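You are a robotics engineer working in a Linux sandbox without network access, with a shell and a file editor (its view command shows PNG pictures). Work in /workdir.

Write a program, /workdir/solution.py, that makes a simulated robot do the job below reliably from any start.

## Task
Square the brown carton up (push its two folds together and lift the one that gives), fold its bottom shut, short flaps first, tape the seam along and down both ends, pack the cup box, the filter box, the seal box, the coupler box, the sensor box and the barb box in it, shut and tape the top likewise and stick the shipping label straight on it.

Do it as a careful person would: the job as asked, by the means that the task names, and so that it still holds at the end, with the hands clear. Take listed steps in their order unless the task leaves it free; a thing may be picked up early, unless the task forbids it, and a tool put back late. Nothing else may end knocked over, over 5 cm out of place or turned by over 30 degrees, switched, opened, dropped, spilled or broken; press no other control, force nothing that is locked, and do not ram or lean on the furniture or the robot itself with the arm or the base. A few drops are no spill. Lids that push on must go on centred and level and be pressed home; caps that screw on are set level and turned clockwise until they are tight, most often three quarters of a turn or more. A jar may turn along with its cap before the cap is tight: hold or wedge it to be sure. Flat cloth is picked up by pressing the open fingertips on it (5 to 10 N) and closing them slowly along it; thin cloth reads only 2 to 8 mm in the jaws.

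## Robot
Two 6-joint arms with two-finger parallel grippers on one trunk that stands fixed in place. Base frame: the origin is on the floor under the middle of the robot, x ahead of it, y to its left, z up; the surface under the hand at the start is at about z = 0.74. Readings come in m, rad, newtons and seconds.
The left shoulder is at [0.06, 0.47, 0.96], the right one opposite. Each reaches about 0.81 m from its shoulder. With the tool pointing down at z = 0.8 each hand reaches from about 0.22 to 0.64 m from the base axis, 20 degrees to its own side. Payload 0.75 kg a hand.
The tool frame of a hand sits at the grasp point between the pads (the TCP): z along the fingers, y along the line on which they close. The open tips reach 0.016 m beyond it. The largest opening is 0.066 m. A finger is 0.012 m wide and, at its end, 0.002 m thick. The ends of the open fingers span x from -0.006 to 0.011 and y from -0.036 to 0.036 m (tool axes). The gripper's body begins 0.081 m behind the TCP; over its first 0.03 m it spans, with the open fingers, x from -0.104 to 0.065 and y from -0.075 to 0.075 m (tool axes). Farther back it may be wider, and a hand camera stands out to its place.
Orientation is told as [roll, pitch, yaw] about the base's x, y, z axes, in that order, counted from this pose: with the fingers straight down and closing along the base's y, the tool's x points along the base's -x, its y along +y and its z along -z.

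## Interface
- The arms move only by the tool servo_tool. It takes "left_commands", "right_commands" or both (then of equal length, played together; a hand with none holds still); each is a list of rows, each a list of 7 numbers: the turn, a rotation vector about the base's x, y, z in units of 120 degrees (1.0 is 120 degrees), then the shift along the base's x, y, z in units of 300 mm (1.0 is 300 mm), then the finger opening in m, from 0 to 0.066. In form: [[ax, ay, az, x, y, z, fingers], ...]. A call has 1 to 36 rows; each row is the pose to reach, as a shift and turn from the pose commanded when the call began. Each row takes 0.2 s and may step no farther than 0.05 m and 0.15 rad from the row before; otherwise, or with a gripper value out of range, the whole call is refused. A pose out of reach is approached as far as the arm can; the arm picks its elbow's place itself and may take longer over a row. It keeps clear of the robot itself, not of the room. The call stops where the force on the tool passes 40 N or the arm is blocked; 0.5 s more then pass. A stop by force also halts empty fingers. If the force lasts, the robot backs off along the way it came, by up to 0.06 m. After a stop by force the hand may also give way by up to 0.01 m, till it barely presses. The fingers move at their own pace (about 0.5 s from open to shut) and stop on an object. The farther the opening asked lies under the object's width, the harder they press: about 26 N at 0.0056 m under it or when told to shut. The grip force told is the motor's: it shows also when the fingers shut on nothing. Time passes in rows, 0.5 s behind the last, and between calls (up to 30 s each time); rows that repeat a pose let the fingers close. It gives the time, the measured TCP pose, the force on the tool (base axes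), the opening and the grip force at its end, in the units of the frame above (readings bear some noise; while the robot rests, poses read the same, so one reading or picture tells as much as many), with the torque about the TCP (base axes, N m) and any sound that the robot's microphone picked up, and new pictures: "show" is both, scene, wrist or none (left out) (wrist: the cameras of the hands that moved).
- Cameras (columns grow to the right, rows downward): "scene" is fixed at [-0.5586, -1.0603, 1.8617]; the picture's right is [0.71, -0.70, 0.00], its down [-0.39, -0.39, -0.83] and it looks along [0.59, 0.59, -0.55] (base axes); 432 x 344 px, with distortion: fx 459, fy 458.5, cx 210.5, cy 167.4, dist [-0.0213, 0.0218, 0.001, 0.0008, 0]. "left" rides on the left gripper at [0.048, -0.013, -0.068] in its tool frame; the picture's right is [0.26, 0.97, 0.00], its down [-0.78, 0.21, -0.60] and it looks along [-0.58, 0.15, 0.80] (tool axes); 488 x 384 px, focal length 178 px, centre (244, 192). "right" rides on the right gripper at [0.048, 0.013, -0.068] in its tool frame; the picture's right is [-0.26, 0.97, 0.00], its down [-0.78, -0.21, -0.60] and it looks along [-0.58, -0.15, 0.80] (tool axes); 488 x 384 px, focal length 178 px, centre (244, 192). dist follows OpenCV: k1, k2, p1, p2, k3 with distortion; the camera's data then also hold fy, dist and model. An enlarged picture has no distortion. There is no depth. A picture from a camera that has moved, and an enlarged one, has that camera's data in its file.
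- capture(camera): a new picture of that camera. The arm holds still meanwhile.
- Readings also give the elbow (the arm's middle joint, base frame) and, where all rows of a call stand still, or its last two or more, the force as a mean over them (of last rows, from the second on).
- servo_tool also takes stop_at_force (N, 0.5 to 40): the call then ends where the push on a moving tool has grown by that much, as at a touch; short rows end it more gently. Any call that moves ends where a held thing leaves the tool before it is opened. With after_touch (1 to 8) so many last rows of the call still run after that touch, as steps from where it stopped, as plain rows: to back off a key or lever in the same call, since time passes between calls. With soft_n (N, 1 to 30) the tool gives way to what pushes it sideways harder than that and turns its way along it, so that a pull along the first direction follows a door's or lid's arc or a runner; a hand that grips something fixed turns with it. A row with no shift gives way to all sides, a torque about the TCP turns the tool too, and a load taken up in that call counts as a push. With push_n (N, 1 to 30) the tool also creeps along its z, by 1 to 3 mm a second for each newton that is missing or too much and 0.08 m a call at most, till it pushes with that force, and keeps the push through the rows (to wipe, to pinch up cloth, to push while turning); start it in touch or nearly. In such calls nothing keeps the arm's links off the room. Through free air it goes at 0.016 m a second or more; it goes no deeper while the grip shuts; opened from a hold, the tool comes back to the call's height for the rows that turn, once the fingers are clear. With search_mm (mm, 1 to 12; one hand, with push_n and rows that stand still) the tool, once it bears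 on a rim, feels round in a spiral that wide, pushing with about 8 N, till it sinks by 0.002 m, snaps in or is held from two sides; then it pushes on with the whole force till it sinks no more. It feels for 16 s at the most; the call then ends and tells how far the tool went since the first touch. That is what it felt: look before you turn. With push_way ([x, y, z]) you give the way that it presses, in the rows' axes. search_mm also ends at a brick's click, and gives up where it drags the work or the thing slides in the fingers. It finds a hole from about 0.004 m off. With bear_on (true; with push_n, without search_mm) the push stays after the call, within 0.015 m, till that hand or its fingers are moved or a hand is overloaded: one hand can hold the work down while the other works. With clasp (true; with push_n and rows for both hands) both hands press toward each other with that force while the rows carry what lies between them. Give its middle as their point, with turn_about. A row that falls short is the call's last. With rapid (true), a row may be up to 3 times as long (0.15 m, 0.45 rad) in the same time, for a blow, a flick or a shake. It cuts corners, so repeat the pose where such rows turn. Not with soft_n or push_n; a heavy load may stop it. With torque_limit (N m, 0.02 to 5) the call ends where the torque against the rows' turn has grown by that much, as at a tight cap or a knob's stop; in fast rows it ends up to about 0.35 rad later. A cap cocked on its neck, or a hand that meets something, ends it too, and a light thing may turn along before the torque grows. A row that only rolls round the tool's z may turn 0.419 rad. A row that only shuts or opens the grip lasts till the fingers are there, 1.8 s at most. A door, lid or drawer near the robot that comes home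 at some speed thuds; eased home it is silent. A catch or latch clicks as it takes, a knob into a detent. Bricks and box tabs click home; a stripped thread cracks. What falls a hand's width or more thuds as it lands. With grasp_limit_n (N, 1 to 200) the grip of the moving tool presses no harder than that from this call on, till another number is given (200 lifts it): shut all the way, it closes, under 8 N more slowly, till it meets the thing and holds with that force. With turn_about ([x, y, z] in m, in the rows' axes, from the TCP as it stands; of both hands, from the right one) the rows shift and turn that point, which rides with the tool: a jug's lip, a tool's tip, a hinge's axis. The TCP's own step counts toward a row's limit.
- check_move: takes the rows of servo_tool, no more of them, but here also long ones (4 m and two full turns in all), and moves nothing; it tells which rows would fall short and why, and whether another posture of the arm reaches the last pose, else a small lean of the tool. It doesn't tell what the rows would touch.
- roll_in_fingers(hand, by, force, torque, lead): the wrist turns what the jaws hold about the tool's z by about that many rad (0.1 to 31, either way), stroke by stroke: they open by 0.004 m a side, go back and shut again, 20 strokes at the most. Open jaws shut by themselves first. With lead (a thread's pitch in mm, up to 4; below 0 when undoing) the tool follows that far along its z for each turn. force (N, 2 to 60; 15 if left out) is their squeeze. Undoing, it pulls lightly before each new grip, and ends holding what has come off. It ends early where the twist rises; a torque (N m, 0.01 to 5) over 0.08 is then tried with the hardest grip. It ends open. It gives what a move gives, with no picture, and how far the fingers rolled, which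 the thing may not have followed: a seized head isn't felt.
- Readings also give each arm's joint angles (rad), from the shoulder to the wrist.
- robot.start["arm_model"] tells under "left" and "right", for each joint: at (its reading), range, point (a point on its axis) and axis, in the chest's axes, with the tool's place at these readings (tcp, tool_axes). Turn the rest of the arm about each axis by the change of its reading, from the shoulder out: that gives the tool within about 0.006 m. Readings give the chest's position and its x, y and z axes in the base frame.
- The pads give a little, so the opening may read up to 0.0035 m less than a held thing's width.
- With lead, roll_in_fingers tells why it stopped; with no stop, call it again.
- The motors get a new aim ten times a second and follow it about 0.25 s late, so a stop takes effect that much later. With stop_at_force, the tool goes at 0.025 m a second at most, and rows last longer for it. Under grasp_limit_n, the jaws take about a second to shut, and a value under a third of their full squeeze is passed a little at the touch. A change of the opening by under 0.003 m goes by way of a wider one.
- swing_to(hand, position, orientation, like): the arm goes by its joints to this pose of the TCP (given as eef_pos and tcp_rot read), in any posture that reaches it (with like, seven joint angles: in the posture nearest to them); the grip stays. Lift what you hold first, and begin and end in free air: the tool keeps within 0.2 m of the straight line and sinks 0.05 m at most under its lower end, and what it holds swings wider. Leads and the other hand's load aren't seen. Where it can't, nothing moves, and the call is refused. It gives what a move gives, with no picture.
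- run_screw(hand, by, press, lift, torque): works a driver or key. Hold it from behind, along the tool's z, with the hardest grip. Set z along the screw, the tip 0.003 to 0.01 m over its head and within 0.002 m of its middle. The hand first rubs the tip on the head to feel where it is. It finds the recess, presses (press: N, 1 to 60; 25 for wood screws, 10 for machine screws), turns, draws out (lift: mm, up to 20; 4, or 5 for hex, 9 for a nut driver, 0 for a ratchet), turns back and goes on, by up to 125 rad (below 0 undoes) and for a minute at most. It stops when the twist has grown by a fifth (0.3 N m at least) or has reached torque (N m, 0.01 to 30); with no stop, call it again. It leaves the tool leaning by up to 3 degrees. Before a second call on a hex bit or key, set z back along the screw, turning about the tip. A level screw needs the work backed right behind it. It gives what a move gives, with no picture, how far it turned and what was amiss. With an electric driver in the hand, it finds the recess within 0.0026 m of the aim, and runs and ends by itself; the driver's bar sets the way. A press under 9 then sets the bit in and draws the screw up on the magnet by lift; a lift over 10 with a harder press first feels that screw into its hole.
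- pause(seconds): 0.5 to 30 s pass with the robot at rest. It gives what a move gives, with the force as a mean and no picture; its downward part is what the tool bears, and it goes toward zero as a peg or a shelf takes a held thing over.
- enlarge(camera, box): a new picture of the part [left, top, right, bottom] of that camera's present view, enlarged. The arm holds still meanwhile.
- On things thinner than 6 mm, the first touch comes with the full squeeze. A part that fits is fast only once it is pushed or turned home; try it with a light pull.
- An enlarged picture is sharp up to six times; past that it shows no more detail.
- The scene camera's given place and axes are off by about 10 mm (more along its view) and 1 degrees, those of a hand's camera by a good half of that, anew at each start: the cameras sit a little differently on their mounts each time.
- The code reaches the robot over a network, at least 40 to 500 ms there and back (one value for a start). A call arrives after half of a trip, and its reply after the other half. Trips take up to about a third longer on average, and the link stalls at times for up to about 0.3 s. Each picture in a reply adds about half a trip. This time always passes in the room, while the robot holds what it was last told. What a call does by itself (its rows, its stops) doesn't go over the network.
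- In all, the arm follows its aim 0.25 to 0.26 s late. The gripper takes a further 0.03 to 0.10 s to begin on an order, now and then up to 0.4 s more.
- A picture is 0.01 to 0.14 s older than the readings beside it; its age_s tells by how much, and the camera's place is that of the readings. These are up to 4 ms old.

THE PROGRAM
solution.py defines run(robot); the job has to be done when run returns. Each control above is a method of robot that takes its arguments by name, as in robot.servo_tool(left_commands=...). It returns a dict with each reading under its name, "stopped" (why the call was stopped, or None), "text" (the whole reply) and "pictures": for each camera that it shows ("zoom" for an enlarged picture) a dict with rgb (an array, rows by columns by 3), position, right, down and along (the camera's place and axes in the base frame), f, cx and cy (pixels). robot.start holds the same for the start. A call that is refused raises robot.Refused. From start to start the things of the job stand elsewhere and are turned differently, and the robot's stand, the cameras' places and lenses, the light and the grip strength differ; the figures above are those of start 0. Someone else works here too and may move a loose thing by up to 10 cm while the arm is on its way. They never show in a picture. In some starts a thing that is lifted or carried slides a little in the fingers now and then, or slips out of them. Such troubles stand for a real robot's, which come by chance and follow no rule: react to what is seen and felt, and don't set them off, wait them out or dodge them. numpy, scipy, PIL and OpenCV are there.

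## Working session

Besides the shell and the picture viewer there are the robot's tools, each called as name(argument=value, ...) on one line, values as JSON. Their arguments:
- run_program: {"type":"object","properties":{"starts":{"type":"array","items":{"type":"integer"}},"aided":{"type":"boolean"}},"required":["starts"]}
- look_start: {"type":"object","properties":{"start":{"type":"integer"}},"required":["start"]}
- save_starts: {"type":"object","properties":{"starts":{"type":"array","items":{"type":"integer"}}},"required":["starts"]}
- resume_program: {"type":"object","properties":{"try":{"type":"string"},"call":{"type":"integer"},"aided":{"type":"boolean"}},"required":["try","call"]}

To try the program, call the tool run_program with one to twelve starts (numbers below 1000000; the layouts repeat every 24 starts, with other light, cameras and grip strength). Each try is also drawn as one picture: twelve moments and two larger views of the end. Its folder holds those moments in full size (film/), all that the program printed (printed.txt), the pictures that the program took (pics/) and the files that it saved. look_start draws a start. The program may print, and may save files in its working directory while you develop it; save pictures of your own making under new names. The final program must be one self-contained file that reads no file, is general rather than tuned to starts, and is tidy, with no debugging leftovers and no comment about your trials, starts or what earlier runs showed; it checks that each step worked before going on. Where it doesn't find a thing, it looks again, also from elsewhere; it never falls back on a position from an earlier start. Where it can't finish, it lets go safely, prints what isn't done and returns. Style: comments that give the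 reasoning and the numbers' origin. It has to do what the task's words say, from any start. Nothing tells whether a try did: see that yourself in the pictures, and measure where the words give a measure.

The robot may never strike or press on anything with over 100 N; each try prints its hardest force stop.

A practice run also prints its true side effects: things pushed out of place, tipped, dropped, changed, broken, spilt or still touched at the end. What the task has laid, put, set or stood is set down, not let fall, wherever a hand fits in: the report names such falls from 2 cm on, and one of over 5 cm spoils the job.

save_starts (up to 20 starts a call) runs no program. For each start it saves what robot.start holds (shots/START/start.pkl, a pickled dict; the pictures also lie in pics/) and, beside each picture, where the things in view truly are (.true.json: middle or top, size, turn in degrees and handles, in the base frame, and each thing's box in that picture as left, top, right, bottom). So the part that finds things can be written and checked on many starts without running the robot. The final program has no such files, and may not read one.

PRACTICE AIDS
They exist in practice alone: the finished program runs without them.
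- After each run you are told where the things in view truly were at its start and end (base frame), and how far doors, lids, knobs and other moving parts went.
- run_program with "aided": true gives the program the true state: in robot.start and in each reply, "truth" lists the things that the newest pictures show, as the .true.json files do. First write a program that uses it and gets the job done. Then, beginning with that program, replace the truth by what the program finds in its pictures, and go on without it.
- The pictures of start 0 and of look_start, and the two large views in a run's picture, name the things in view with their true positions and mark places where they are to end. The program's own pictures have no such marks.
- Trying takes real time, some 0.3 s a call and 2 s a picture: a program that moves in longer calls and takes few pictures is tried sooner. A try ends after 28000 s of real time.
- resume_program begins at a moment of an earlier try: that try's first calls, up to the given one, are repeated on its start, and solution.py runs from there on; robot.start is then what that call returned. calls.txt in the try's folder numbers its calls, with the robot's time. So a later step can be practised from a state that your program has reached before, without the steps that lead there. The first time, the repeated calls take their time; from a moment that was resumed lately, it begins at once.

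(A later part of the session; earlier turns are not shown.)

```bash
cd /workdir; sed -n 1,330p src/50_job.py
```

```text
# ---------------------------------------------------------------- the job

# Where the fingertips go to look at a thing: back toward the robot, out to the arm's own side,
# and up, as shares of the distance. The later ones serve when the thing is not found.
VANTAGES = np.array([[-.25, .7, .75], [-.15, .35, 1.05], [.1, .9, .85]])
ABOVE = np.array([[-.3, 0, 1], [-.5, .3, 1.7], [-.1, -.2, 1.6]])
PARKED = Posture(np.array([.1, -.45, 1.9, 0, 1.5, .1]), WIDE)
LABEL_SPOT = -0.025, -0.036
PEEL = np.array([[-.03, 0, .003], [-.04, 0, .02]])
BESIDE_END = -END - ROLLER - 0.025, -0.03, -45  # where the gun waits to begin: s, z and lean
LEG = 0.045  # how far down an end the roller goes: to the middle of the wall
CREASE = 2.7  # N at the fingertips that fold a flap


def one_finger(point, R, gap, side, push=ZERO):
    """The pose that puts the fingertip which lies toward side on the point."""
    return Pose(point - R[:, 1] * np.sign(R[:, 1] @ side) * (gap / 2 + 0.001), R, gap, push)


def on_label(middle, yaw, tilt, gap=0.0):
    """The right fingers on the near right corner of a label whose near third is bent up by tilt.

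    They come from the side, as the wrist would be too near the shoulder in line with the label.
    """
    bend = spin(1, np.radians(tilt))
    corner = bend @ [-0.025, -0.022, 0] - LABEL_LENGTH / 6 * EX
    return Pose(middle + yawed(yaw) @ corner, yawed(yaw) @ bend @ axes(yawed(55)[:, 0], y=UP), gap)


class Job(Rig):
    """The steps of the job. Each begins by looking, so that it can be run again after a mishap."""

    def __init__(self, robot):
        super().__init__(robot)
        self.edge = self.carton = self.label = self.box_home = None
        self.gun = self.gun_home = self.gun_axes = self.seat = self.handle = None
        self.shear, self.flaps = 2.0, np.zeros(2)
        self.boxes = {}
        self.ceiling = FEEDER  # top of the highest thing that the hands have to pass over

    def both(self, pose_of, values):
        return {arm: [pose_of(arm.side, value) for value in values] for arm in self.arms}

    def reach(self, paths):
        self.approach(paths, self.ceiling + 0.025)

    def park(self, arms):
        self.travel({arm: PARKED for arm in arms}, self.ceiling + 0.025)

    # ------------------------------------------------------------ looking

    def view(self, arms, target, vantage):
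        goals = {}
        for arm in arms:
            away = vantage * [1, arm.side, 1]
            R = axes(-away, -EX) @ spin(1, 0.1)  # keeps the thing off the picture's upper edge
            goals[arm] = Posture(arm.solve(Pose(target + away, R, WIDE)), WIDE)
            goals[arm] = goals[arm]._replace(q=arm.raised(goals[arm].q, self.ceiling + 0.025))
        self.travel(goals, self.ceiling + 0.025)
        return self.look(arms)

    def seek(self, name, arms, target, vantages, colour, shape, guess, pitch, span, enough=0.6):
        """Finds a thing near where it was last, or else farther off and from more places."""
        views = []
        for vantage, wider in zip(vantages, (1, 1.5, 2)):
            views = views[-2:] + self.view(arms, target, vantage)
            for reach in (pitch[:2], wider * np.array(span[:2])):
                values, quality = find(views, colour, shape, guess, pitch, np.r_[reach, span[2:]])
                if quality > enough:
                    return values
        raise Mishap('the %s is not to be seen as it should be' % name)

    def see_sleeve(self):
        middle = self.carton.at(-HALF_WIDTH * cos(self.shear), 0, HALF_WIDTH * sin(self.shear))
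        *spot, self.shear = self.seek(
            'carton', self.arms, middle, 0.33 * VANTAGES, 'carton', sleeve, [*self.carton.spot, self.shear],
            [.03, .03, 10, 25], [.12, .15, 20, 75], 0.75)
        self.carton = Stand(*spot, TABLE)

    def see_carton(self, shut=False):
        """Finds the standing carton and, unless they are known to be shut, the angles of its flaps."""
        rim, count = self.carton.rim, 3 if shut else 5

        def shape(x, y, azimuth, short=90, long=90):
            return Stand(x, y, azimuth, rim).faces(min(short, 90), min(long, 90))

        values = self.seek('carton', self.arms, self.carton.at(0, 0, -0.03), 0.32 * VANTAGES, 'carton', shape,
                           [*self.carton.spot, *self.flaps][:count], [.025, .025, 10, 15, 15][:count],
                           [.125, .125, 40, 0, 0][:count], 0.75)
        self.carton = Stand(*values[:3], rim)
        self.flaps = np.full(2, 90.0) if shut else np.minimum(values[3:], 90)

    def see_gun(self):
        self.gun = self.seek('tape gun', [self.right], np.r_[self.gun[:2], GUN_LEVEL], 0.24 * ABOVE, 'red',
                             lying_gun, self.gun, [.02, .02, 12], [.14, .14, 48])

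    def see_label(self):
        self.label = self.seek('label', [self.right], np.r_[self.label[:2], FEEDER], 0.15 * ABOVE, 'white',
                               flat_label, self.label, [.02, .02, 15], [.12, .12, 30])

    def see_box(self, name):
        self.boxes[name] = self.seek(
            name + ' box', [self.left], np.r_[self.boxes[name][:2], BOARD], 0.19 * ABOVE, BOXES[name],
            small_box(BOXES[name]), self.boxes[name], [.012, .012, 30], [.12, .12, 90], 0.5)

    def survey(self):
        """Calibrates the arms and finds everything on the table."""
        for arm in self.arms:
            self.anchor(arm)
        views = []
        for q in CALIBRATION:
            self.travel({arm: Posture(q + arm.offset, WIDE) for arm in self.arms}, 0.9)
            views += self.look(self.arms)
        doubt = calibrate(self.arms, views)
        for arm in self.arms:
            arm.adopt(Posture(CALIBRATION[-1] + arm.offset, WIDE))
            arm.grey = grey_of([view for view in views if view.arm is arm])
        if doubt > 0.003:
            raise Mishap('the cameras saw too little to calibrate the arms')
        self.chart(views[:2] + views[-2:])

    def chart(self, views):
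        """Searches the whole of the table that the arms reach, in views from high above."""
        left, right = views[::2], views[1::2]
        self.edge = table_edge(views[:2])
        spot, _ = find(views, 'carton', lambda *v: sleeve(*v, 2), [.45, .1, 90], [.05, .05, 15], [.15, .25, 30])
        self.carton = Stand(*spot, TABLE)
        self.gun, _ = find(right, 'red', lying_gun, [.45, -.3, 0], [.025, .025, 20], [.175, .225, 20])
        self.label, _ = find(right, 'white', flat_label, [.48, -.47, 0], [.025, .025, 20], [.175, .2, 20])
        # Shadows and the floor can pass for black or white, so the bright colours show where the board is.
        board = np.median([find(left, colour, small_box(colour), [.5, .4, 0], [.02, .02, 45], [.26, .28, 0])[0]
                           for colour in ('green', 'red', 'yellow')], axis=0) * [1, 1, 0]
        for name, colour in BOXES.items():
            spot, _ = find(left, colour, small_box(colour), board, [.02, .02, 45], [.16, .16, 0])
            self.boxes[name], _ = find(left, colour, small_box(colour), spot, [.01, .01, 30], [0, 0, 90])

    # ------------------------------------------------------------ choosing places

    def inside_edge(self, margin):
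        return self.edge[0] + 0.03 * self.edge[1] + margin

    def room(self, points):
        """How far these points keep from the gun and from the board under the boxes, in plan."""
        gun = np.array([GUN_ROLL, ZERO, GUN_GRIP, [-.235, .034, 0], [-.29, .034, 0]]) - GUN_GRIP
        discs = [(c, r) for c, r in zip(placed([gun], *self.gun)[0], [.057, .02, 0, 0, 0])]
        discs += [(spot, 0.06) for spot in self.boxes.values()]
        return min(norm(np.array(points)[:, :2] - c[:2], axis=1).min() - r for c, r in discs)

    def squaring_spot(self):
        """A place for the flat carton with room for a hand at each fold, and near the robot."""
        def merit(spot):
            flat, far = Stand(*spot, TABLE), -END - 2 * HALF_WIDTH
            points = [flat.at(s, n) for s in (END, far) for n in np.linspace(-.13, .13, 7)]
            points += [flat.at(s, n) for s in (END + .025, far - .055) for n in (-.03, .03)]
            feeder = norm(flat.at(far - 0.08, 0)[:2] - self.label[:2]) - 0.11  # from the right camera
            return (min(self.room(points), feeder, 0.02) - 0.1 * abs(spot[0] - 0.4)
                    - 0.05 * abs(spot[1] - 0.12) - 0.0005 * abs(spot[2] - 90))

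        nearest = max(0.36, self.inside_edge(0.09))
        return np.array(max(itertools.product(nearest + np.arange(0, .07, .02), np.arange(-.04, .25, .01),
                                              (82, 90, 98)), key=merit))

    def taping_spot(self):
        """The seam has to lie square to the right arm for the gun to reach down both ends."""
        x = max(0.39, self.inside_edge(0.11))
        shoulder = self.right.shoulder
        y = max(shoulder[1] + np.sqrt(0.575 ** 2 - (x - shoulder[0]) ** 2), self.gun[1] + 0.245)
        return np.array([x, y, 90 + heading([x, y] - shoulder[:2])])

    def packing_spot(self):
        """As near to the left arm as leaves its hand room between the spread flaps and the boxes."""
        x = max(0.37, self.inside_edge(0.065))
        y = min(spot[1] - 0.155 - np.sqrt(max(0, 0.11 ** 2 - max(0, spot[0] - x - HALF_WIDTH) ** 2))
                for spot in self.boxes.values())
        shoulder = self.left.shoulder
        return np.array([x, np.clip(y, shoulder[1] - np.sqrt(0.575 ** 2 - (x - shoulder[0]) ** 2), 0.1), 90])

    # ------------------------------------------------------------ squaring up

    def slide_flat(self, spot):
        """Slides the flat carton along the table under two fingertips."""
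        def pressing(side, t, height=0.0, force=6):
            flat = self.carton.toward(spot, t)
            point = flat.at(0.06, 0, 0.008) if side > 0 else flat.at(-0.09, 0, 0.012)
            return Pose(point + height * UP, flat.leaning(20 * side - 5, -12, -flat.n), 0, -force * UP)

        self.reach(self.both(lambda side, t: pressing(side, t, 0.05, 0), (0, 1)))
        self.move(self.both(lambda side, v: pressing(side, 0, *v), ((0, 0), (0, 6))), 0.012)
        self.move(self.both(pressing, np.linspace(0, 1, 5)), 0.008, rest=2)
        self.move(self.both(lambda side, v: pressing(side, 1, *v), ((0, 0), (0.06, 0))), 0.015)

    def square_up(self):
        self.see_sleeve()
        spot = self.squaring_spot()
        for leeway in ([.015, .01, 4], [.02, .015, 8]):
            if self.shear < 10 and (abs(self.carton.spot - spot) > leeway).any():
                self.slide_flat(spot)
                self.carton = Stand(*spot, TABLE)
                self.see_sleeve()
        for height in (0.007, 0.0055, 0.0085):
            if self.shear < 12:
                self.crack_open(height)
                self.see_sleeve()
        if 12 <= self.shear < 72:
            self.open_sleeve(np.clip(self.carton.spot[1] - spot[1] + 0.12, 0, 0.12))
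            self.see_sleeve()
        if not 72 <= self.shear < 108:
            raise Mishap('the carton is not square')

    def crack_open(self, height):
        """Pushes the two folds together and lifts the right one, till the creases take a set.

        The flat carton lies only 3 mm off its dead point, so it gives only if the fingertips'
        corners meet each fold between its two layers. The right corners are set at this height.
        """
        flat = self.carton
        # Over the gun's roll the right hand has to stand straighter, or its camera would rest on it.
        crowded = self.room([flat.at(-END - 2 * HALF_WIDTH - out, 0) for out in (0.07, 0.11)]) < 0.04

        def hand(side, angle=2.0, squeeze=0.0, down=0.0, out=-0.004, up=0.0):
            lean = ramp(angle, [10, 60], [16, 32])
            if crowded and side < 0 and angle < 5:
                lean = ramp(out, [0, 0.014], [12.5, 7])
            left = flat.at(0.11, 0, 0.012 * sin(lean))
            right = flat.at(-0.11 - 0.16 * cos(angle), 0, 0.16 * (sin(angle) - sin(2)) + height)
            R = flat.leaning(side * lean, 0, side * flat.s)
            return Pose((left if side > 0 else right) + 0.006 * R[:, 0] + flat.way(side * out, 0, up), R, 0.04,
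                        side * squeeze * unit(right - left) - down * (side > 0) * UP)

        def arc(force, *angles):
            """Returns how far apart the folds then are; the hands flex unseen by 1.1 mm a newton."""
            self.move(self.both(lambda side, angle: hand(side, angle, force * ramp(angle, [25, 45], [1, .5]), 4),
                                angles), 0.005, rest=2)
            return norm(self.left.now().p - self.right.now().p) + 0.0011 * force

        self.reach(self.both(lambda side, up: hand(side, out=0.014, up=up), (0.07, 0)))
        self.move(self.both(lambda side, up: hand(side, out=0.014, up=up), (0.004,)), 0.012)
        self.feel_table()
        level = hand(-1).p[2]
        for out in (0.016, 0.012, 0.009, 0.006, 0.003, 0):  # creeping up, with the height put right at each step
            self.move({self.left: hand(1, out=out, up=0.003 + out / 4), self.right: hand(-1, out=out)}, 0.003, rest=1)
            height += 0.7 * (level - self.right.now().p[2]) * (out > 0)
        self.move(self.both(lambda side, down: hand(side, down=down), (4,)), rest=1)
        # By 25 degrees the folds have come 9 mm closer, unless the carton merely tilts or has slipped.
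        apart = arc(8, 2)
        arc(8, 10, 18)
        for force in (8, 11, 14, 17):
            closer = apart - arc(force, 25)
            if closer > 0.005:
                break
        if 0.005 < closer < 0.022:
            self.ceiling, self.shear = TABLE + 0.1, 26.0
            arc(force, 35, 45, 55, 60, 50, 40, 30)
        else:
            arc(4, 15, 6)
        self.move({arm: [shifted(arm.pose, flat.way(arm.side * out, 0, up), push=ZERO)
                         for out, up in ((0, 0), (0.015, 0.003), (0.025, 0.06))] for arm in self.arms}, 0.008)

    def open_sleeve(self, slide):
        """Takes the right fold on along its arc, well past square: the card springs back by half.

        The left fingers stand against their fold as a stop, and slide the carton toward the right
        arm. The right ones straddle theirs, so that it cannot slip up past them.
        """
        flat, first, fork = self.carton, self.shear, 0.04

        def hand(side, angle, share=1.0):
            left = flat.at(0.11 - slide * ramp(angle, [max(40, first + 10), 92], [0, 1]), 0)
            right = left + flat.way(-0.22 - 0.16 * cos(angle), 0, 0.16 * sin(angle))
            push = share * side * 3.5 * unit(right - left)
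            if side > 0:
                R = flat.leaning(ramp(angle, [30, 100], [20, 52]), 0, -flat.n)
                # They stay down on the table while the wall is flat enough for them to ride up it.
                height, down = ramp(angle, [30, 42, 90], [0, .004, .008]), ramp(angle, [30, 40], [3, 0])
                return Pose(left + flat.way(0.003, 0, height), R, 0.002, push - share * down * UP)
            lean = ramp(angle, [20, 70, 135], [30, 45, 25])
            R, slope = flat.leaning(-lean, 0, -flat.n), max(angle, 90 - lean)
            inset = fork * (cos(lean) + sin(lean) * cos(slope) / sin(slope)) - 2 * SKIN
            return one_finger(right + flat.way(inset, 0, 3 * SKIN), R, fork, flat.s,
                              push if angle < 115 else push * UP)

        def beside(side, out, up):
            return shifted(hand(side, first, 0), flat.way(side * out, 0, up))

        arcs = self.both(hand, np.linspace(first, 112, 10))
        self.reach({arm: [beside(arm.side, 0.015, 0.07)] + arcs[arm] for arm in self.arms})
        self.move(self.both(lambda side, out: beside(side, out, out / 5), (0.015, 0)), 0.008)
        self.ceiling = TABLE + 2 * (HALF_WIDTH + SKIN)
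        self.move(arcs, 0.008)
        self.move({self.left: [shifted(self.left.pose, flat.way(*by), push=ZERO)
                               for by in ((.04, 0, .03), (.25, 0, .15))], self.right: hand(-1, 116)}, 0.02)
        self.move({self.right: [hand(-1, angle) for angle in (125, 132, 138)]}, 0.006, rest=5)
        back = [shifted(hand(-1, angle, 0), flat.way(0, 0, ramp(angle, [90, 135], [.025, 0])))
                for angle in range(135, 80, -10)]
        self.move({self.right: back + [shifted(back[-1], flat.way(-0.03, 0, 0.04))]}, 0.008)
        self.carton, self.shear = Stand(*flat.at(-slide, 0)[:2], flat.spot[2], TABLE), 84.0

    def feel_table(self):
        """Presses the fingertips on the table: the cameras leave an arm's height a few mm off."""
        self.move({arm: shifted(arm.pose, (TABLE - arm.pose.p[2]) * UP, push=-4 * UP) for arm in self.arms},
                  0.004, rest=2)
        for arm in self.arms:
            p, R = arm.now()[:2]
            lowest = p[2] - 0.006 * abs(R[2, 0]) - arm.gap / 2 * abs(R[2, 1])
            arm.shoulder[2] += np.clip(TABLE - lowest, -0.006, 0.006)
            arm.adopt(arm.posture)

    # ------------------------------------------------------------ carrying the carton

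    def carry(self, hold, shares, force):
        """Clasps the end walls, lifts the carton a little, and takes it through hold(side, share)."""
        def clasp(side, share, lift=0.0, out=0.0, squeeze=force):
            pose, s = hold(side, share)
            return shifted(pose, lift * UP + side * out * s, push=-side * squeeze * s)

        way = self.both(lambda side, share: clasp(side, share, 0.012), shares)
        self.reach({arm: [clasp(arm.side, 0, 0.07, 0.03, 0)] + way[arm] for arm in self.arms})
        self.move(self.both(lambda side, out: clasp(side, 0, 0, out, 0), (0.018,)), 0.02)
        self.move(self.both(lambda side, squeeze: clasp(side, 0, 0, 0, squeeze), (0, force)), 0.005, rest=2)
        if norm(self.left.now().p - self.right.now().p) < 2 * END - 0.012:
            raise Mishap('the carton is not between the hands')
        self.move(way, 0.009)
        self.move(self.both(lambda side, v: clasp(side, 1, 0, *v), ((0, force), (0.003, 0))), 0.004, rest=2)
        self.move(self.both(lambda side, v: clasp(side, 1, *v, 0), ((0.005, 0.025), (0.07, 0.04))), 0.012)

    def stand_up(self):
        """Rolls the lying carton away from the robot onto its top flaps."""
        self.see_sleeve()
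        lying, slant = self.carton, cos(self.shear) / sin(self.shear)
        start = Stand(*lying.at(-HALF_WIDTH * slant, 0)[:2], lying.spot[2], TABLE)
```

```bash
cd /workdir; sed -n 330,720p src/50_job.py
```

```text
        start = Stand(*lying.at(-HALF_WIDTH * slant, 0)[:2], lying.spot[2], TABLE)
        spot = np.array([max(0.39, self.inside_edge(0.11)), max(0.0, self.gun[1] + 0.31), 90])

        def hold(side, share):
            now, roll = start.toward(spot, share), 90 * share
            M = turned(now.s, roll)
            middle = now.at(0, 0, 0.083 * cos(roll) + 0.128 * sin(roll))
            R = M @ now.leaning(side * (70 + 19.9 * share), 0, -UP)
            return Pose(middle + M @ now.way(side * END - 0.035 * slant, -0.005, 0.035), R, 0.055), now.s

        self.carry(hold, np.linspace(0, 1, 7), 5)
        self.carton, self.ceiling = Stand(*spot, UPSIDE_DOWN), UPSIDE_DOWN + FLAP

    def pinch(self, stand, end, angle, gap):
        """The fingers astride a short flap, from above and leaning a little toward the robot."""
        along = stand.way(-end * sin(angle), 0, cos(angle))
        return Pose(stand.on_short(end, angle, 0.05), axes(sin(15) * stand.n - cos(15) * along, -stand.n), gap)

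    def pinch_short_flaps(self, paths):
        self.reach({arm: [backed(path[0], 0.06, gap=0.05)] + path for arm, path in paths.items()})
        self.move({arm: path[0]._replace(gap=0.05) for arm, path in paths.items()}, 0.02)
        self.move({arm: path[0] for arm, path in paths.items()}, rest=3)

    def release_flaps(self):
        self.grip(self.arms, 0.04)
        self.move({arm: backed(arm.pose, 0.06) for arm in self.arms}, 0.02)

    def bring_to_gun(self):
        """Lifts the open carton by its short flaps to the taping place."""
        self.see_carton()
        start, spot, short = self.carton, self.taping_spot(), self.flaps[0]
        if (abs(start.spot - spot) < [.02, .02, 6]).all():
            return

        def hold(side, v):
            share, angle, lift = v
            return shifted(self.pinch(start.toward(spot, share), side, angle, 0), lift * UP)

        way = [(0, angle, 0) for angle in np.linspace(short, 0, 4)]
        way += [(share, 0, 0.012) for share in np.linspace(0, 1, 9)]
        way += [(1, 0, 0)]
        self.pinch_short_flaps(self.both(hold, way))
        self.ceiling = start.rim + FLAP
        self.move(self.both(hold, way), 0.008)
        self.release_flaps()
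        self.carton, self.flaps[0] = Stand(*spot, start.rim), short / 2

    def turn_back(self):
        """Brings the taped carton's ends round to face the arms, the only way that both can roll it."""
        self.see_carton(shut=True)
        start, spot = self.carton, self.packing_spot()
        spot[:2] = max(spot[0], self.inside_edge(0.1)), max(spot[1], self.gun[1] + 0.3)

        def hold(side, share):
            now = start.toward(spot, share)
            R = now.leaning(20 * side, -25 * (side < 0), side * now.s)
            return Pose(now.at(side * (END + 0.005), 0, -0.028), R, 0.03), now.s

        self.carry(hold, np.linspace(0, 1, 9), 4)
        self.carton = Stand(*spot, UPSIDE_DOWN)

    def turn_over(self):
        self.see_carton(shut=True)
        start, spot = Stand(*self.carton.spot, TABLE), self.packing_spot()
        before = 0.11  # height of the grip, which lies near the centre of gravity
        after = UPSIDE_DOWN + SKIN - TABLE - before

        def hold(side, share):
            now, roll = start.toward(spot, share), 180 * share
            height = 0.083 * sin(roll) + max(before * cos(roll), -after * cos(roll))
            tilt = ramp(share, [0, 1], [20, -30])  # keeps the wrists above the things on the table
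            R = turned(now.s, roll) @ axes(now.way(-side * cos(tilt), 0, -sin(tilt)), UP)
            return Pose(now.at(side * END, 0, height + 0.04 * sin(roll)), R, 0.06), now.s

        self.carry(hold, np.linspace(0, 1, 13), 6)
        self.carton, self.flaps, self.ceiling = Stand(*spot, UPRIGHT), np.zeros(2), UPRIGHT + FLAP

    # ------------------------------------------------------------ folding and taping

    def fold_short_flaps(self):
        """Pushes both short flaps down against each other; the right fingers then hold both."""
        c = self.carton

        def pushing(side, angle, off=0.0, force=CREASE):
            push = -force * c.way(side * cos(angle), 0, sin(angle))
            if side > 0:
                return Pose(c.on_short(1, angle, 0.055, off + 0.006, 0.02), c.leaning(42, 0, -UP), 0.05, push)
            R = c.leaning(ramp(angle, [0, 80], [0, -25]), ramp(angle, [20, 80], [-30, -21]), -c.n)
            return one_finger(c.on_short(-1, angle, 0.06, off + 0.003, 0.02), R, 0.06, -c.s, push)

        first = min(self.flaps[0], 0)
        arcs = self.both(pushing, (15, 30, 45, 60, 75, 88))
        self.reach({arm: [shifted(pushing(arm.side, first, 0.015, 0), 0.05 * UP)] + arcs[arm] for arm in self.arms})
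        self.move(self.both(lambda side, off: pushing(side, first, off, 0), (0.015, 0)), 0.012)
        self.move(arcs, 0.006)
        R = self.right.pose.R
        self.move({self.right: [one_finger(c.at(0.045, 0.02, 0.018), R, 0.06, c.s, -CREASE * UP),
                                one_finger(c.at(0.05, 0.02), R, 0.06, c.s, -CREASE * UP)]}, 0.006)
        self.move({self.left: [shifted(self.left.pose, c.way(*by), push=ZERO) for by in ((.02, 0, .03), (.12, 0, .06))],
                   self.right: self.right.pose._replace(push=-4 * UP)}, 0.02)

    def on_near_flap(self, angle, off=0.0, force=1.35 * CREASE):
        """The right fingers lie in their arm's own plane, so that the wrist can pass through straight."""
        c = self.carton
        point, lean = c.on_long(-1, angle, 0.06, 0.006 + off, 0.02), ramp(angle, [-45, 0], [70, 40])
        R = axes(sin(lean) * unit((point - self.right.shoulder) * [1, 1, 0]) - cos(lean) * UP, -UP)
        return Pose(point, R, 0.02, force * c.way(0, cos(angle), -sin(angle)))

    def fold_long_flaps(self):
        """Folds the near long flap shut over the short ones, and the far one part of the way.

        A crease is stiffer than the carton is heavy, so a lone push would only shove the carton.
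        The left hand bends the far flap in a pinch, till it keeps the short ones down, and holds
        against the right hand's push on the near flap.
        """
        c, left, right, first, near = self.carton, self.left, self.right, self.flaps[1], self.on_near_flap

        def pinching(angle, gap=0.0, push=ZERO):
            along = c.way(0, -sin(angle), cos(angle))
            R = axes(-cos(25) * c.s - sin(25) * along, -along)
            return Pose(c.on_long(1, angle, 0.048, 0, 0.08), R, gap, push)

        bend = [pinching(angle) for angle in np.linspace(first, 40, 8)]
        self.glide(left, [], [backed(bend[0], 0.07, gap=0.04)] + bend + [pinching(60)])
        self.move({left: pinching(first, 0.04)}, 0.018)
        self.grip([left], 0)
        self.move({left: bend}, 0.006)
        arc = [near(angle) for angle in np.linspace(first + 15, 90, 8)]
        self.move({right: backed(right.pose, 0.04)}, 0.015)
        self.glide(right, [c.at(0.02, -0.05, 0.125), near(first, 0.04).p + 0.06 * UP], [near(first, 0.03, 0)] + arc)
        self.move({left: [pinching(50), pinching(60)], right: near(first, 0, 0)}, 0.01)
        self.move({right: arc, left: [pinching(60, 0, -pose.push * [1, 1, 0]) for pose in arc]}, 0.006)
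        self.flaps = np.array([88.0, 55.0])  # to which they would spring back
        self.move({left: [pinching(angle) for angle in (50, 40, 30)]}, 0.008)
        self.grip([left], 0.04)
        self.move({left: backed(left.pose, 0.07)}, 0.015)

    def refold_near_flap(self):
        """Once creased, a flap that has sprung back gives to a lone push."""
        arc = [self.on_near_flap(angle, 0, ramp(angle, [50, 90], [0, CREASE])) for angle in range(30, 91, 10)]
        self.ceiling = self.carton.rim + FLAP
        self.park([self.left])
        self.reach({self.right: [shifted(arc[0], 0.04 * UP)] + arc})
        self.move({self.right: arc}, 0.006)

    def hold_seam(self):
        """Shuts the far flap, and has the left fingers take both long flaps over from the right ones."""
        c, left, right = self.carton, self.left, self.right

        def far(angle, off=0.0):
            return Pose(c.on_long(1, angle, 0.05, 0.006 + off, 0.08),
                        c.leaning(25, ramp(angle, [30, 90], [25, 8]), c.s), 0.01, -ramp(angle, [30, 90], [0, 5]) * UP)

        arc = [far(angle) for angle in range(30, 91, 10)]
        self.glide(left, [], [shifted(far(30, 0.03), c.way(0.06, 0, 0.03))] + arc)
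        self.move({left: far(30, 0.03)}, 0.015)
        self.move({left: arc}, 0.006)
        # The far finger stays put while the other one crosses the seam and comes down beyond it.
        spot, R = c.at(0.08, 0.034, SKIN), left.pose.R
        self.move({left: [one_finger(spot, R, gap, c.n, -5 * UP) for gap in np.linspace(0.01, WIDE, 12)]})
        self.move({left: one_finger(spot, c.leaning(40, 0, c.s), WIDE, c.n, -12 * UP)}, 0.005)
        self.move({right: [shifted(right.pose, c.way(*by), push=ZERO)
                           for by in ((0, -.03, .05), (-.1, -.05, .12))]}, 0.015)
        if abs(c.local(left.now().p)[2] - SKIN) > 0.012:
            raise Mishap('the flaps are not down')
        self.carton = Stand(*self.seek(
            'shut carton', [right], c.at(-0.02, 0), 0.27 * VANTAGES, 'carton',
            lambda *spot: Stand(*spot, c.rim).faces(90, 90), c.spot, [.01, .01, 4], [.04, .04, 12], 0.7), c.rim)
        self.ceiling = c.rim + 0.01

    def gun_strayed(self):
        return (abs(self.gun - self.gun_home) > [0.02, 0.02, 10]).any()

    def shut_on_gun(self, grasp):
        self.move({self.right: grasp._replace(gap=0.05, push=ZERO)}, 0.015, rest=1)
        self.grip([self.right], 0)
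        if not NARROWEST['tape gun'] < self.right.gap < 0.033:
            raise Mishap('the tape gun is not in the hand')

    def release_gun(self):
        self.grip([self.right], 0.05)
        self.move({self.right: backed(self.right.pose, 0.08)}, 0.02)

    def fetch_gun(self):
        """Finds the gun, and brings it back to its own place if it has fallen or been pushed."""
        right = self.right

        def grasp(spot, push=ZERO):
            return Pose(np.r_[spot[:2], GUN_LEVEL + GUN_GRIP[2]], yawed(spot[2]) @ GUN_IN_HAND, 0, push)

        for _ in range(3):
            self.see_gun()
            if self.gun_home is None:
                self.gun_home = self.gun.copy()
            if not self.gun_strayed():
                return
            way = [grasp(self.gun), grasp(self.gun, 2 * UP), grasp(self.gun_home, 2 * UP), grasp(self.gun_home)]
            self.reach({right: [backed(way[0], 0.08, gap=0.05)] + way})
            self.shut_on_gun(way[0])
            self.move({right: way}, 0.008)
            self.release_gun()
            self.gun = self.gun_home.copy()
        raise Mishap('the tape gun is not in its place')

    def take_gun(self):
        right = self.right
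        self.fetch_gun()
        self.hold_gun(0, 0, 0, 0)
        way = self.gun_way()
        right.unload()
        self.travel({right: Posture(right.solve(backed(way[0], 0.08), -1), 0.05)}, self.ceiling + 0.025)
        self.shut_on_gun(shifted(way[0], -0.005 * UP))
        right.holds, right.spot = 'tape gun', self.gun
        self.hold_gun(0, 0, 0, 0)
        self.move({right: way}, 0.009)
        self.handle = right.gap

    def hold_gun(self, *seat):
        """Tells the right arm where the gun sits in its fingers."""
        right, self.seat = self.right, np.array(seat, float)
        right.point, self.gun_axes = seated_gun(*seat)
        right.load = GUN_WEIGHT, right.point + self.gun_axes @ GUN_MIDDLE
        right.hull = np.vstack([HULL, right.point + GUN_HULL @ self.gun_axes.T])

    def see_seat(self):
        view, = self.look([self.right])
        self.hold_gun(*gun_seat(view, self.right.now(), self.seat))

    def wielding(self, roller, G, push=ZERO):
        """The hand's pose for this place of the roller and these axes of the gun."""
        R = G @ self.gun_axes.T
        return Pose(roller - R @ self.right.point, R, 0, push)

    def gun_way(self):
        """Poses from where the gun lies to just before the carton's right end, low over the table.

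        It rears up on its nose first: lifted level, its weight would twist it in any grip under
        27 N. It starts rolled by 12 degrees, or the wrist could not be bent the way that taping needs.
        """
        (*spot, yaw), point = self.gun_home, self.right.point
        nose = np.r_[spot, GUN_LEVEL] + yawed(yaw) @ (GUN_HULL[0] - GUN_GRIP * [1, 1, 0])
        poses = []
        for share in np.linspace(0, 1, 9):
            G = yawed(yaw - 35 * share ** 2) @ turned(EY, 45 * share) @ turned(EX, 12 + 48 * share)
            poses.append(self.wielding(nose - G @ GUN_HULL[0] - 0.004 * share * UP, G, -1.0 * UP))
        a, b = shifted(poses[-1], 0.025 * UP, push=ZERO), self.roller(*BESIDE_END)
        for share in np.linspace(0, 1, 7):
            pose = between(shifted(a, a.R @ point), shifted(b, b.R @ point), share)
            poses.append(shifted(pose, -pose.R @ point))
        return poses

    def withdraw_gun(self):
        """Takes the gun from wherever it is on the seam to the carton's right side."""
        c, right = self.carton, self.right
        s, n, z = c.local(right.pose.p + right.pose.R @ right.point)
        if s > -END - ROLLER - 0.015 and abs(n) < 0.05:
            out = shifted(right.pose, 0.015 * np.sign(s) * (z < 0) * c.s, push=ZERO)
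            self.move({right: [out, shifted(out, max(0, 0.05 - z) * UP), self.roller(min(s, 0), 0.05, 0)]}, 0.02)
            for s, z, lean in ((-END - 0.045, 0.04, -35), BESIDE_END):
                self.feel_pry(np.sign(self.seat[3]))
                self.move({right: self.roller(s, z, lean)}, 0.02)

    def lay_gun_down(self):
        right, way = self.right, self.gun_way()[::-1]
        self.move({right: way[np.argmin([norm(pose.R - right.pose.R) for pose in way]):]}, 0.009)
        down = shifted(right.pose, -0.005 * UP, push=ZERO)
        right.unload()
        self.move({right: down}, rest=1)
        self.release_gun()

    def return_gun(self):
        if self.right.holds:
            self.withdraw_gun()
            self.see_seat()
            self.lay_gun_down()
        self.move({self.left: [backed(self.left.pose, 0), backed(self.left.pose, 0.06)]}, 0.012)
        self.fetch_gun()
        self.gun_home = None

    def roller(self, s, z, lean, skew=0.0, push=ZERO):
        """The gun's roller in the seam's plane. The handle leans toward the left arm; skew lifts the wrist."""
        c = self.carton
        x, y = -c.way(sin(lean), 0, cos(lean)), c.way(-cos(lean), 0, sin(lean))
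        return self.wielding(c.at(s, 0, z), turned(c.s, skew) @ np.column_stack([x, y, np.cross(x, y)]), push)

    def feel_pry(self, way):
        """The fingers part by 0.15 to 0.3 mm for each degree that the handle turns between them."""
        parted = self.right.gap - self.handle
        self.hold_gun(*self.seat[:3], way * ramp(parted, [.0002, .0005, .0018, .008], [0, 3, 8.5, 27]))

    def roll(self, stations, inward):
        """Rolls through stations (as roller takes them) on one face of the carton, pressing inward.

        The tape takes from 4.3 N on. The arm presses as hard as meant only if it is aimed at the
        very spot where it is stopped, so the aim follows the face, and the gun as it gives way.
        Returns how much farther in the face was felt than it was seen.
        """
        c, right, depth, lag = self.carton, self.right, 0.0, ZERO
        most = ramp(right.squeeze, [22, 27], [5, 6])  # more would pry the gun out of a weak grip
        for k, (s, z, *angles) in enumerate(stations[:1] + stations + stations[-1:]):
            push = min(4 + k, most, ramp(abs(self.seat[3]), [6, 14, 26], [6, 5, 4.5])) * inward
            self.move({right: shifted(self.roller(s, z, *angles, push=push), depth * inward - lag)}, 0.004)
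            p, R = right.now()[:2]
            self.feel_pry(np.sign(np.cross(push, R @ right.point) @ R[:, 2]))
            error = p + R @ right.point - c.at(s, 0, z)
            depth = np.clip(error @ inward, -0.015, 0.015)
            lag = np.clip(lag + 0.5 * (error - depth * inward), -0.008, 0.008)
            if depth > 0.014:  # the roller has run off the face
                break
        return depth

    def ease(self):
        """Stops pressing, and takes back the turn by which the hand made up for the gun's."""
        right = self.right
        R = right.pose.R @ yawed(self.seat[3])
        self.move({right: right.pose._replace(R=R, push=ZERO)}, 0.006)
        self.feel_pry(np.sign(self.seat[3]))

    def start_tape(self, lean, first):
        """Rolls the tape up the right end and to the middle of the seam. Tells whether it ran.

        On the end the gun leans far from the wall, which shortens the lever that pries it from the
        fingers; any farther, and its roll would meet the table.
        """
        c, right, roller = self.carton, self.right, self.roller
        wall, top = END + ROLLER, SKIN + ROLLER
        self.see_seat()
        self.move({right: [roller(-wall - 0.012, -LEG, lean), roller(-wall, -LEG, lean)]}, 0.01)
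        depth = self.roll([(-wall, z, lean) for z in (-LEG, *np.linspace(-LEG, -0.007, 5))], c.s)
        self.ease()
        first += max(0, depth - 0.003)  # by the end as felt, less what the hand flexes
        self.move({right: [roller(depth - wall, 0.026, -35), roller(depth - wall, 0.026, 5)]}, 0.005)
        self.feel_pry(np.sign(self.seat[3]))
        self.move({right: [roller(first, 0.026, 5), roller(first, top, 5)]}, 0.005)
        self.heard = ''
        self.roll([(s, top, 5) for s in (first, -0.08, -0.04, 0)], -UP)
        if self.heard.count('rip') >= 3:  # the roll rips once for every 20 mm or so
            return True
        self.ease()
        self.withdraw_gun()
        return False

    def run_tape(self):
        """Tapes from low on the right end, along the seam and down the left end, and cuts the tape."""
        c, left, right, roller = self.carton, self.left, self.right, self.roller
        wall, top = END + ROLLER, SKIN + ROLLER
        # On the lower, upright carton the gun stands steeper on both ends: its roll would meet the table
        # at the right one, and the hand the robot's platform at the left one, where the wrist is lifted too.
        flat, steep, skew = (-55, 64, 10) if c.rim < UPSIDE_DOWN else (-63, 78, 0)
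        if not any(self.start_tape(flat, first) for first in (-0.097, -0.087)):
            raise Mishap('no tape came off the roll')
        # Half the seam holds the flaps now; the left hand makes way and steadies the carton.
        aside = Pose(c.at(0.02, 0.066, SKIN), c.leaning(25, 35, c.s), 0)
        self.move({right: roller(0, top, -20, push=-3 * UP)}, 0.006)
        self.move({left: [shifted(left.pose, up * UP, push=ZERO) for up in (0, 0.04)]}, 0.01)
        self.glide(left, [aside.p + c.way(0.06, 0.02, 0.04)], [shifted(aside, 0.02 * UP), aside])
        self.move({left: [aside, aside._replace(push=-12 * UP)]}, 0.01, rest=2)
        depth = self.roll([(s, top, lean) for s, lean in ((0, 10), (0.04, 12), (0.08, 20), (0.102, 22))], -UP)
        top, leg = top - min(depth, 0.006), LEG + min(depth, 0.006) / 2
        self.ease()
        # The soft arm trails, so the roller goes round the edge in the air, or it would stick on it.
        self.move({right: [roller(END, top + 0.007, 30), roller(wall + 0.008, top + 0.004, 50),
                           roller(wall + 0.008, -0.008, 75, skew), roller(wall, -0.01, 78, skew)]}, 0.005)
        wall -= self.roll([(wall, z, ramp(z, [-leg, -0.01], [steep, 78]), skew)
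                           for z in (-0.01, *np.linspace(-0.01, -leg, 5))], -c.s)
        self.ease()
        # Tipping the gun up brings its blade, 0.0266 m from the roller's axis, against the tape.
        self.move({right: [roller(wall + max(0, 0.0266 * cos(lean + 23) - ROLLER), -leg, lean, push=-2.5 * c.s)
                           for lean in range(50, 29, -5)]}, 0.004)
        self.move({right: [roller(wall + 0.005, -leg, 30), roller(wall + 0.025, -leg, 30)]}, 0.006)
        self.feel_pry(np.sign(self.seat[3]))

    def check_tape(self):
        """Looks along the seam from above both ends, between the fingers."""
        self.see_carton(shut=True)
        c = self.carton
        self.reach(self.both(lambda side, s: Pose(c.at(side * s, -0.014, 0.035), c.leaning(0, -22, side * c.s), WIDE),
                             [0.17]))
        if not all([taped(view, c) for view in self.look(self.arms)]):
            raise Mishap('the tape does not cover the whole seam')

    def shut_and_tape(self):
        self.see_carton()
        if self.flaps[1] < 30:
            self.fold_short_flaps()
            self.fold_long_flaps()
        else:
            self.refold_near_flap()
        self.hold_seam()
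        if not self.attempt('pick up the tape gun', self.take_gun, [self.right]):
            raise Mishap('the tape gun cannot be picked up')
```

```bash
cd /workdir; sed -n 720,910p src/50_job.py; cat src/00_head.py
```

```text
            raise Mishap('the tape gun cannot be picked up')
        self.move({self.left: self.left.pose}, rest=2)  # presses anew, in case a stop has eased it
        self.run_tape()
        self.attempt('put the tape gun back', self.return_gun, self.arms)
        self.check_tape()

    # ------------------------------------------------------------ packing

    def spread_flaps(self):
        """Bends all four flaps outward: the hand is as wide as the opening."""
        self.see_carton()
        c = self.carton
        arcs = self.both(lambda side, angle: self.pinch(c, side, angle, 0.008),
                         [*np.linspace(self.flaps[0], -75, 6), -60, -45, -38])
        self.pinch_short_flaps(arcs)
        self.move(arcs, 0.007)
        self.release_flaps()

        def pushing(side, angle, off=0.0, force=4.0):
            return Pose(c.on_long(side, angle, 0.058, -0.005 - off, 0.005 * side),
                        c.leaning(35 * side, 0, side * c.s), 0.002, force * c.way(0, side * cos(angle), sin(angle)))

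        arcs = self.both(pushing, (-15, -30, -45, -60, -75, -85))
        self.reach({arm: [shifted(pushing(arm.side, 0, 0.02, 0), 0.06 * UP)] + arcs[arm] for arm in self.arms})
        self.move(self.both(lambda side, off: pushing(side, 0, off, 0), (0.02, 0)), 0.015)
        self.move(arcs, 0.006, rest=2)
        self.move(self.both(lambda side, angle: pushing(side, angle, 0.01, 0), (-60, -45, -20)), 0.01)
        self.move({arm: shifted(arm.pose, 0.07 * UP) for arm in self.arms})
        self.flaps = np.array([-33.0, -42.0])
        self.see_carton()
        if self.flaps.max() > -18:
            raise Mishap('the flaps do not stay spread')
        self.ceiling = UPRIGHT + FLAP * cos(self.flaps.max())
        self.park([self.right])

    def in_carton(self, s, n):
        """The left hand on a box on the carton's floor, leaning toward the middle of the opening."""
        c = self.carton
        return Pose(c.at(s, n, TABLE + 0.027 - UPRIGHT), c.leaning(-170 * s, -250 * n, c.s), 0.027)

    def box_grasp(self, x, y, yaw):
        c, point, long_way = self.carton, np.array([x, y, BOARD + 0.016]), yawed(yaw)[:, 0]
        s, n, _ = c.local(point)
        away = c.way(s - np.clip(s, -0.155, 0.155), n - np.clip(n, -HALF_WIDTH, HALF_WIDTH))
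        outward = (point - self.left.shoulder) * [1, 1, 0]
        if away.any():
            # Near the flaps the hand leans away and turns its narrower side to them; far out it leans to reach.
            z = -UP - ramp(norm(away), [.07, .12], [.27, 0]) * unit(away)
            needed = ramp(norm(outward), [.53, .592, .67, .72], [-.3, 0, .37, .7])
            z += max(0, needed - z @ unit(outward)) * unit(outward)
            facing = -away if norm(away) < 0.14 else c.s - EX
        else:  # it has slipped out over the carton
            z, facing = self.in_carton(s, n).R[:, 2], c.s
        return Pose(point, axes(z, long_way * np.sign(long_way @ facing)), 0.062)

    def pack(self, name):
        """Sets a box into its own place of three rows of two, with room for a finger between them."""
        left, c = self.left, self.carton
        row, file = divmod(list(BOXES).index(name), 2)
        place = self.in_carton(-0.052 + 0.062 * row, 0.029 - 0.058 * file)
        self.see_box(name)
        if norm(self.boxes[name][:2] - place.p[:2]) < 0.008:
            return
        grasp = self.box_grasp(*self.boxes[name])
        self.reach({left: [backed(grasp, 0.1), grasp]})
        self.move({left: grasp}, 0.02, rest=1)
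        self.grip([left], place.gap)
        if not 0.031 < left.gap < 0.046:
            raise Mishap('the %s box is not in the hand' % name)
        left.holds, left.spot, self.box_home = 'box', self.boxes[name], left.pose
        self.move({left: backed(left.pose, 0.12)}, 0.02)
        left.hull = np.vstack([HULL, [[.028, 0, .025], [-.028, 0, .025]]])
        self.set_box_down(place)
        self.boxes[name] = np.r_[place.p[:2], c.spot[2]]
        if not covered(*self.look([left]), place.p, c.spot[2]):
            raise Mishap('the %s box is not in its place' % name)

    def set_box_down(self, place):
        left = self.left
        self.reach({left: [backed(place, 0.18), place]})
        self.move({left: place}, 0.018, rest=1)
        left.unload()
        self.grip([left], 0.048)
        self.move({left: backed(left.pose, 0.17)})

    # ------------------------------------------------------------ the label

    def take_label(self):
        right = self.right
        self.see_label()
        middle, yaw = np.r_[self.label[:2], FEEDER - 0.005], self.label[2]
        pinch = on_label(middle, yaw, 12, 0.03)
        self.reach({right: [shifted(backed(pinch, 0.04), 0.09 * UP), pinch]})
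        self.move({right: [backed(pinch, 0.04), pinch]}, 0.012)
        self.grip([right], 0)
        self.move({right: [on_label(middle + yawed(yaw) @ by, yaw, 12) for by in PEEL]}, 0.004)
        self.move({right: shifted(right.pose, 0.12 * UP)}, 0.015)

    def lay_label(self):
        c, left, right = self.carton, self.left, self.right
        middle, yaw = c.at(*LABEL_SPOT, SKIN), c.spot[2] - 180
        way = [on_label(middle + c.way(-ahead, 0, up), yaw, 36)
               for ahead, up in ((.028, .1), (.028, .058), (.012, .04), (.003, .02), (0, .004))]
        self.reach({right: way})
        self.move({right: way}, 0.005)
        press = Pose(middle - 0.025 * c.s, c.leaning(20, 35, c.s), 0)
        self.reach({left: [backed(press, 0.07), press]})
        self.move({left: [press, press._replace(push=-8 * UP)]}, 0.01, rest=2)
        self.grip([right], 0.012)
        self.move({right: [shifted(right.pose, c.way(*by)) for by in ((.02, -.02, .012), (.028, -.028, .03))]}, 0.004)
        self.move({left: [backed(left.pose, 0), backed(left.pose, 0.07)]}, 0.012)
        self.park([left])

    def press_label(self):
        c, right = self.carton, self.right
        dabs = []
        for s, n in itertools.product((-.019, 0, .019), (-.027, -.009, .009, .027)):
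            dab = Pose(c.at(*LABEL_SPOT, SKIN) + c.way(s, n), c.leaning(0, -12, -c.n), 0.055)
            dabs += [shifted(dab, 0.012 * UP), dab, *[dab._replace(push=-12 * UP)] * 3, dab, shifted(dab, 0.012 * UP)]
        self.reach({right: [shifted(dabs[0], 0.04 * UP), dabs[-1]]})
        self.move({right: dabs}, 0.012)
        self.move({right: backed(right.pose, 0.06)})

    def stick_label(self):
        self.see_carton(shut=True)
        self.take_label()
        self.lay_label()
        self.press_label()
        self.see_carton(shut=True)
        middle, yaw = self.carton.at(*LABEL_SPOT, SKIN), self.carton.spot[2]
        spot = self.seek('label', [self.right], middle, 0.15 * ABOVE, 'white', lambda *v: flat_label(*v, middle[2]),
                         [*middle[:2], yaw], [.02, .02, 15], [.04, .04, 30])
        if norm(spot[:2] - middle[:2]) > 0.03 or abs(spot[2] - yaw) > 8:
            raise Mishap('the label is not straight on the carton')

    def steps(self):
        return [('look over the table', self.survey), ('square the carton up', self.square_up),
                ('stand it bottom up', self.stand_up), ('bring it to the gun', self.bring_to_gun),
                ('shut and tape the bottom', self.shut_and_tape), ('bring it between the arms', self.turn_back),
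                ('turn it over', self.turn_over), ('spread the top flaps', self.spread_flaps),
                *[('pack the %s box' % name, lambda name=name: self.pack(name)) for name in BOXES],
                ('bring it to the gun again', self.bring_to_gun), ('shut and tape the top', self.shut_and_tape),
                ('stick the label on', self.stick_label), ('take the hands away', lambda: self.park(self.arms))]

    # ------------------------------------------------------------ when a step fails

    def let_go(self, arms):
        """Eases off, puts back what is still held, and draws the hands clear."""
        for arm in arms:
            if arm.holds and arm.gap < NARROWEST[arm.holds]:
                arm.spot[:2] = arm.now().p[:2]
                arm.unload()
        self.move({arm: arm.pose._replace(push=ZERO, gap=arm.pose.gap if arm.holds else max(arm.gap, 0.025))
                   for arm in arms}, rest=2)
        low = [arm for arm in arms if arm.pose.p[2] < self.ceiling + 0.02 and not arm.holds]
        if low:
            self.move({arm: backed(arm.pose, 0.05) for arm in low}, 0.01)
        if self.right.holds:
            self.withdraw_gun()
            self.lay_gun_down()
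        if self.left.holds:
            self.set_box_down(self.box_home)
        self.park(arms)
        for arm in arms:
            self.anchor(arm)

    def succeeds(self, name, step):
        try:
            step()
        except (Mishap, self.robot.Refused) as trouble:
            print('Trying to %s: %s.' % (name, trouble))
            return False
        return True

    def attempt(self, name, step, arms):
        for _ in range(3):
            if self.succeeds(name, step):
                return True
            if not any(self.succeeds('let go', lambda: self.let_go(arms)) for _ in range(3)):
                break
        return False


def run(robot):
    job = Job(robot)
    steps = job.steps()
    while steps and job.attempt(*steps[0], job.arms):
        steps.pop(0)
    print('Not done: %s.' % '; '.join(name for name, _ in steps) if steps else 'Done.')
"""Squares up, tapes, packs, shuts and labels a carton with two soft-jointed arms.

Lengths are in m and forces in N. Angles are in degrees, but for joint angles (rad).
"""
import itertools
import re
from collections import namedtuple

import cv2
import numpy as np
from scipy import ndimage
from scipy.optimize import minimize
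from scipy.spatial.transform import Rotation

# ---------------------------------------------------------------- geometry

EX, EY, UP = np.eye(3)
ZERO = np.zeros(3)
DOWN = np.diag([-1.0, 1.0, -1.0])  # tool axes with the fingers straight down
TABLE = 0.74
ramp = np.interp
norm = np.linalg.norm


def cos(angle):
    return np.cos(np.radians(angle))


def sin(angle):
    return np.sin(np.radians(angle))


def unit(v):
    return np.asarray(v, float) / norm(v, axis=-1, keepdims=True)


def heading(v):
    return np.degrees(np.arctan2(v[1], v[0]))


def spin(axis, rad):
    """Rotation matrix about the coordinate axis with this index."""
    i, j = (axis + 1) % 3, (axis + 2) % 3
    R = np.eye(3)
    R[i, i] = R[j, j] = np.cos(rad)
    R[j, i] = np.sin(rad)
    R[i, j] = -R[j, i]
    return R


def yawed(angle):
    return spin(2, np.radians(angle))


def turned(axis, angle):
    return Rotation.from_rotvec(unit(axis) * np.radians(angle)).as_matrix()


def rotvec(R):
    return Rotation.from_matrix(R).as_rotvec()


def axes(z, x=None, y=None):
    """Tool axes with the fingers along z, and x (or y) as near to the given way as can be."""
    z = unit(z)
    x = unit(np.cross(np.cross(z, x) if y is None else y, z))
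    return np.column_stack([x, np.cross(z, x), z])


class Mishap(Exception):
    """A step did not have its effect."""
```

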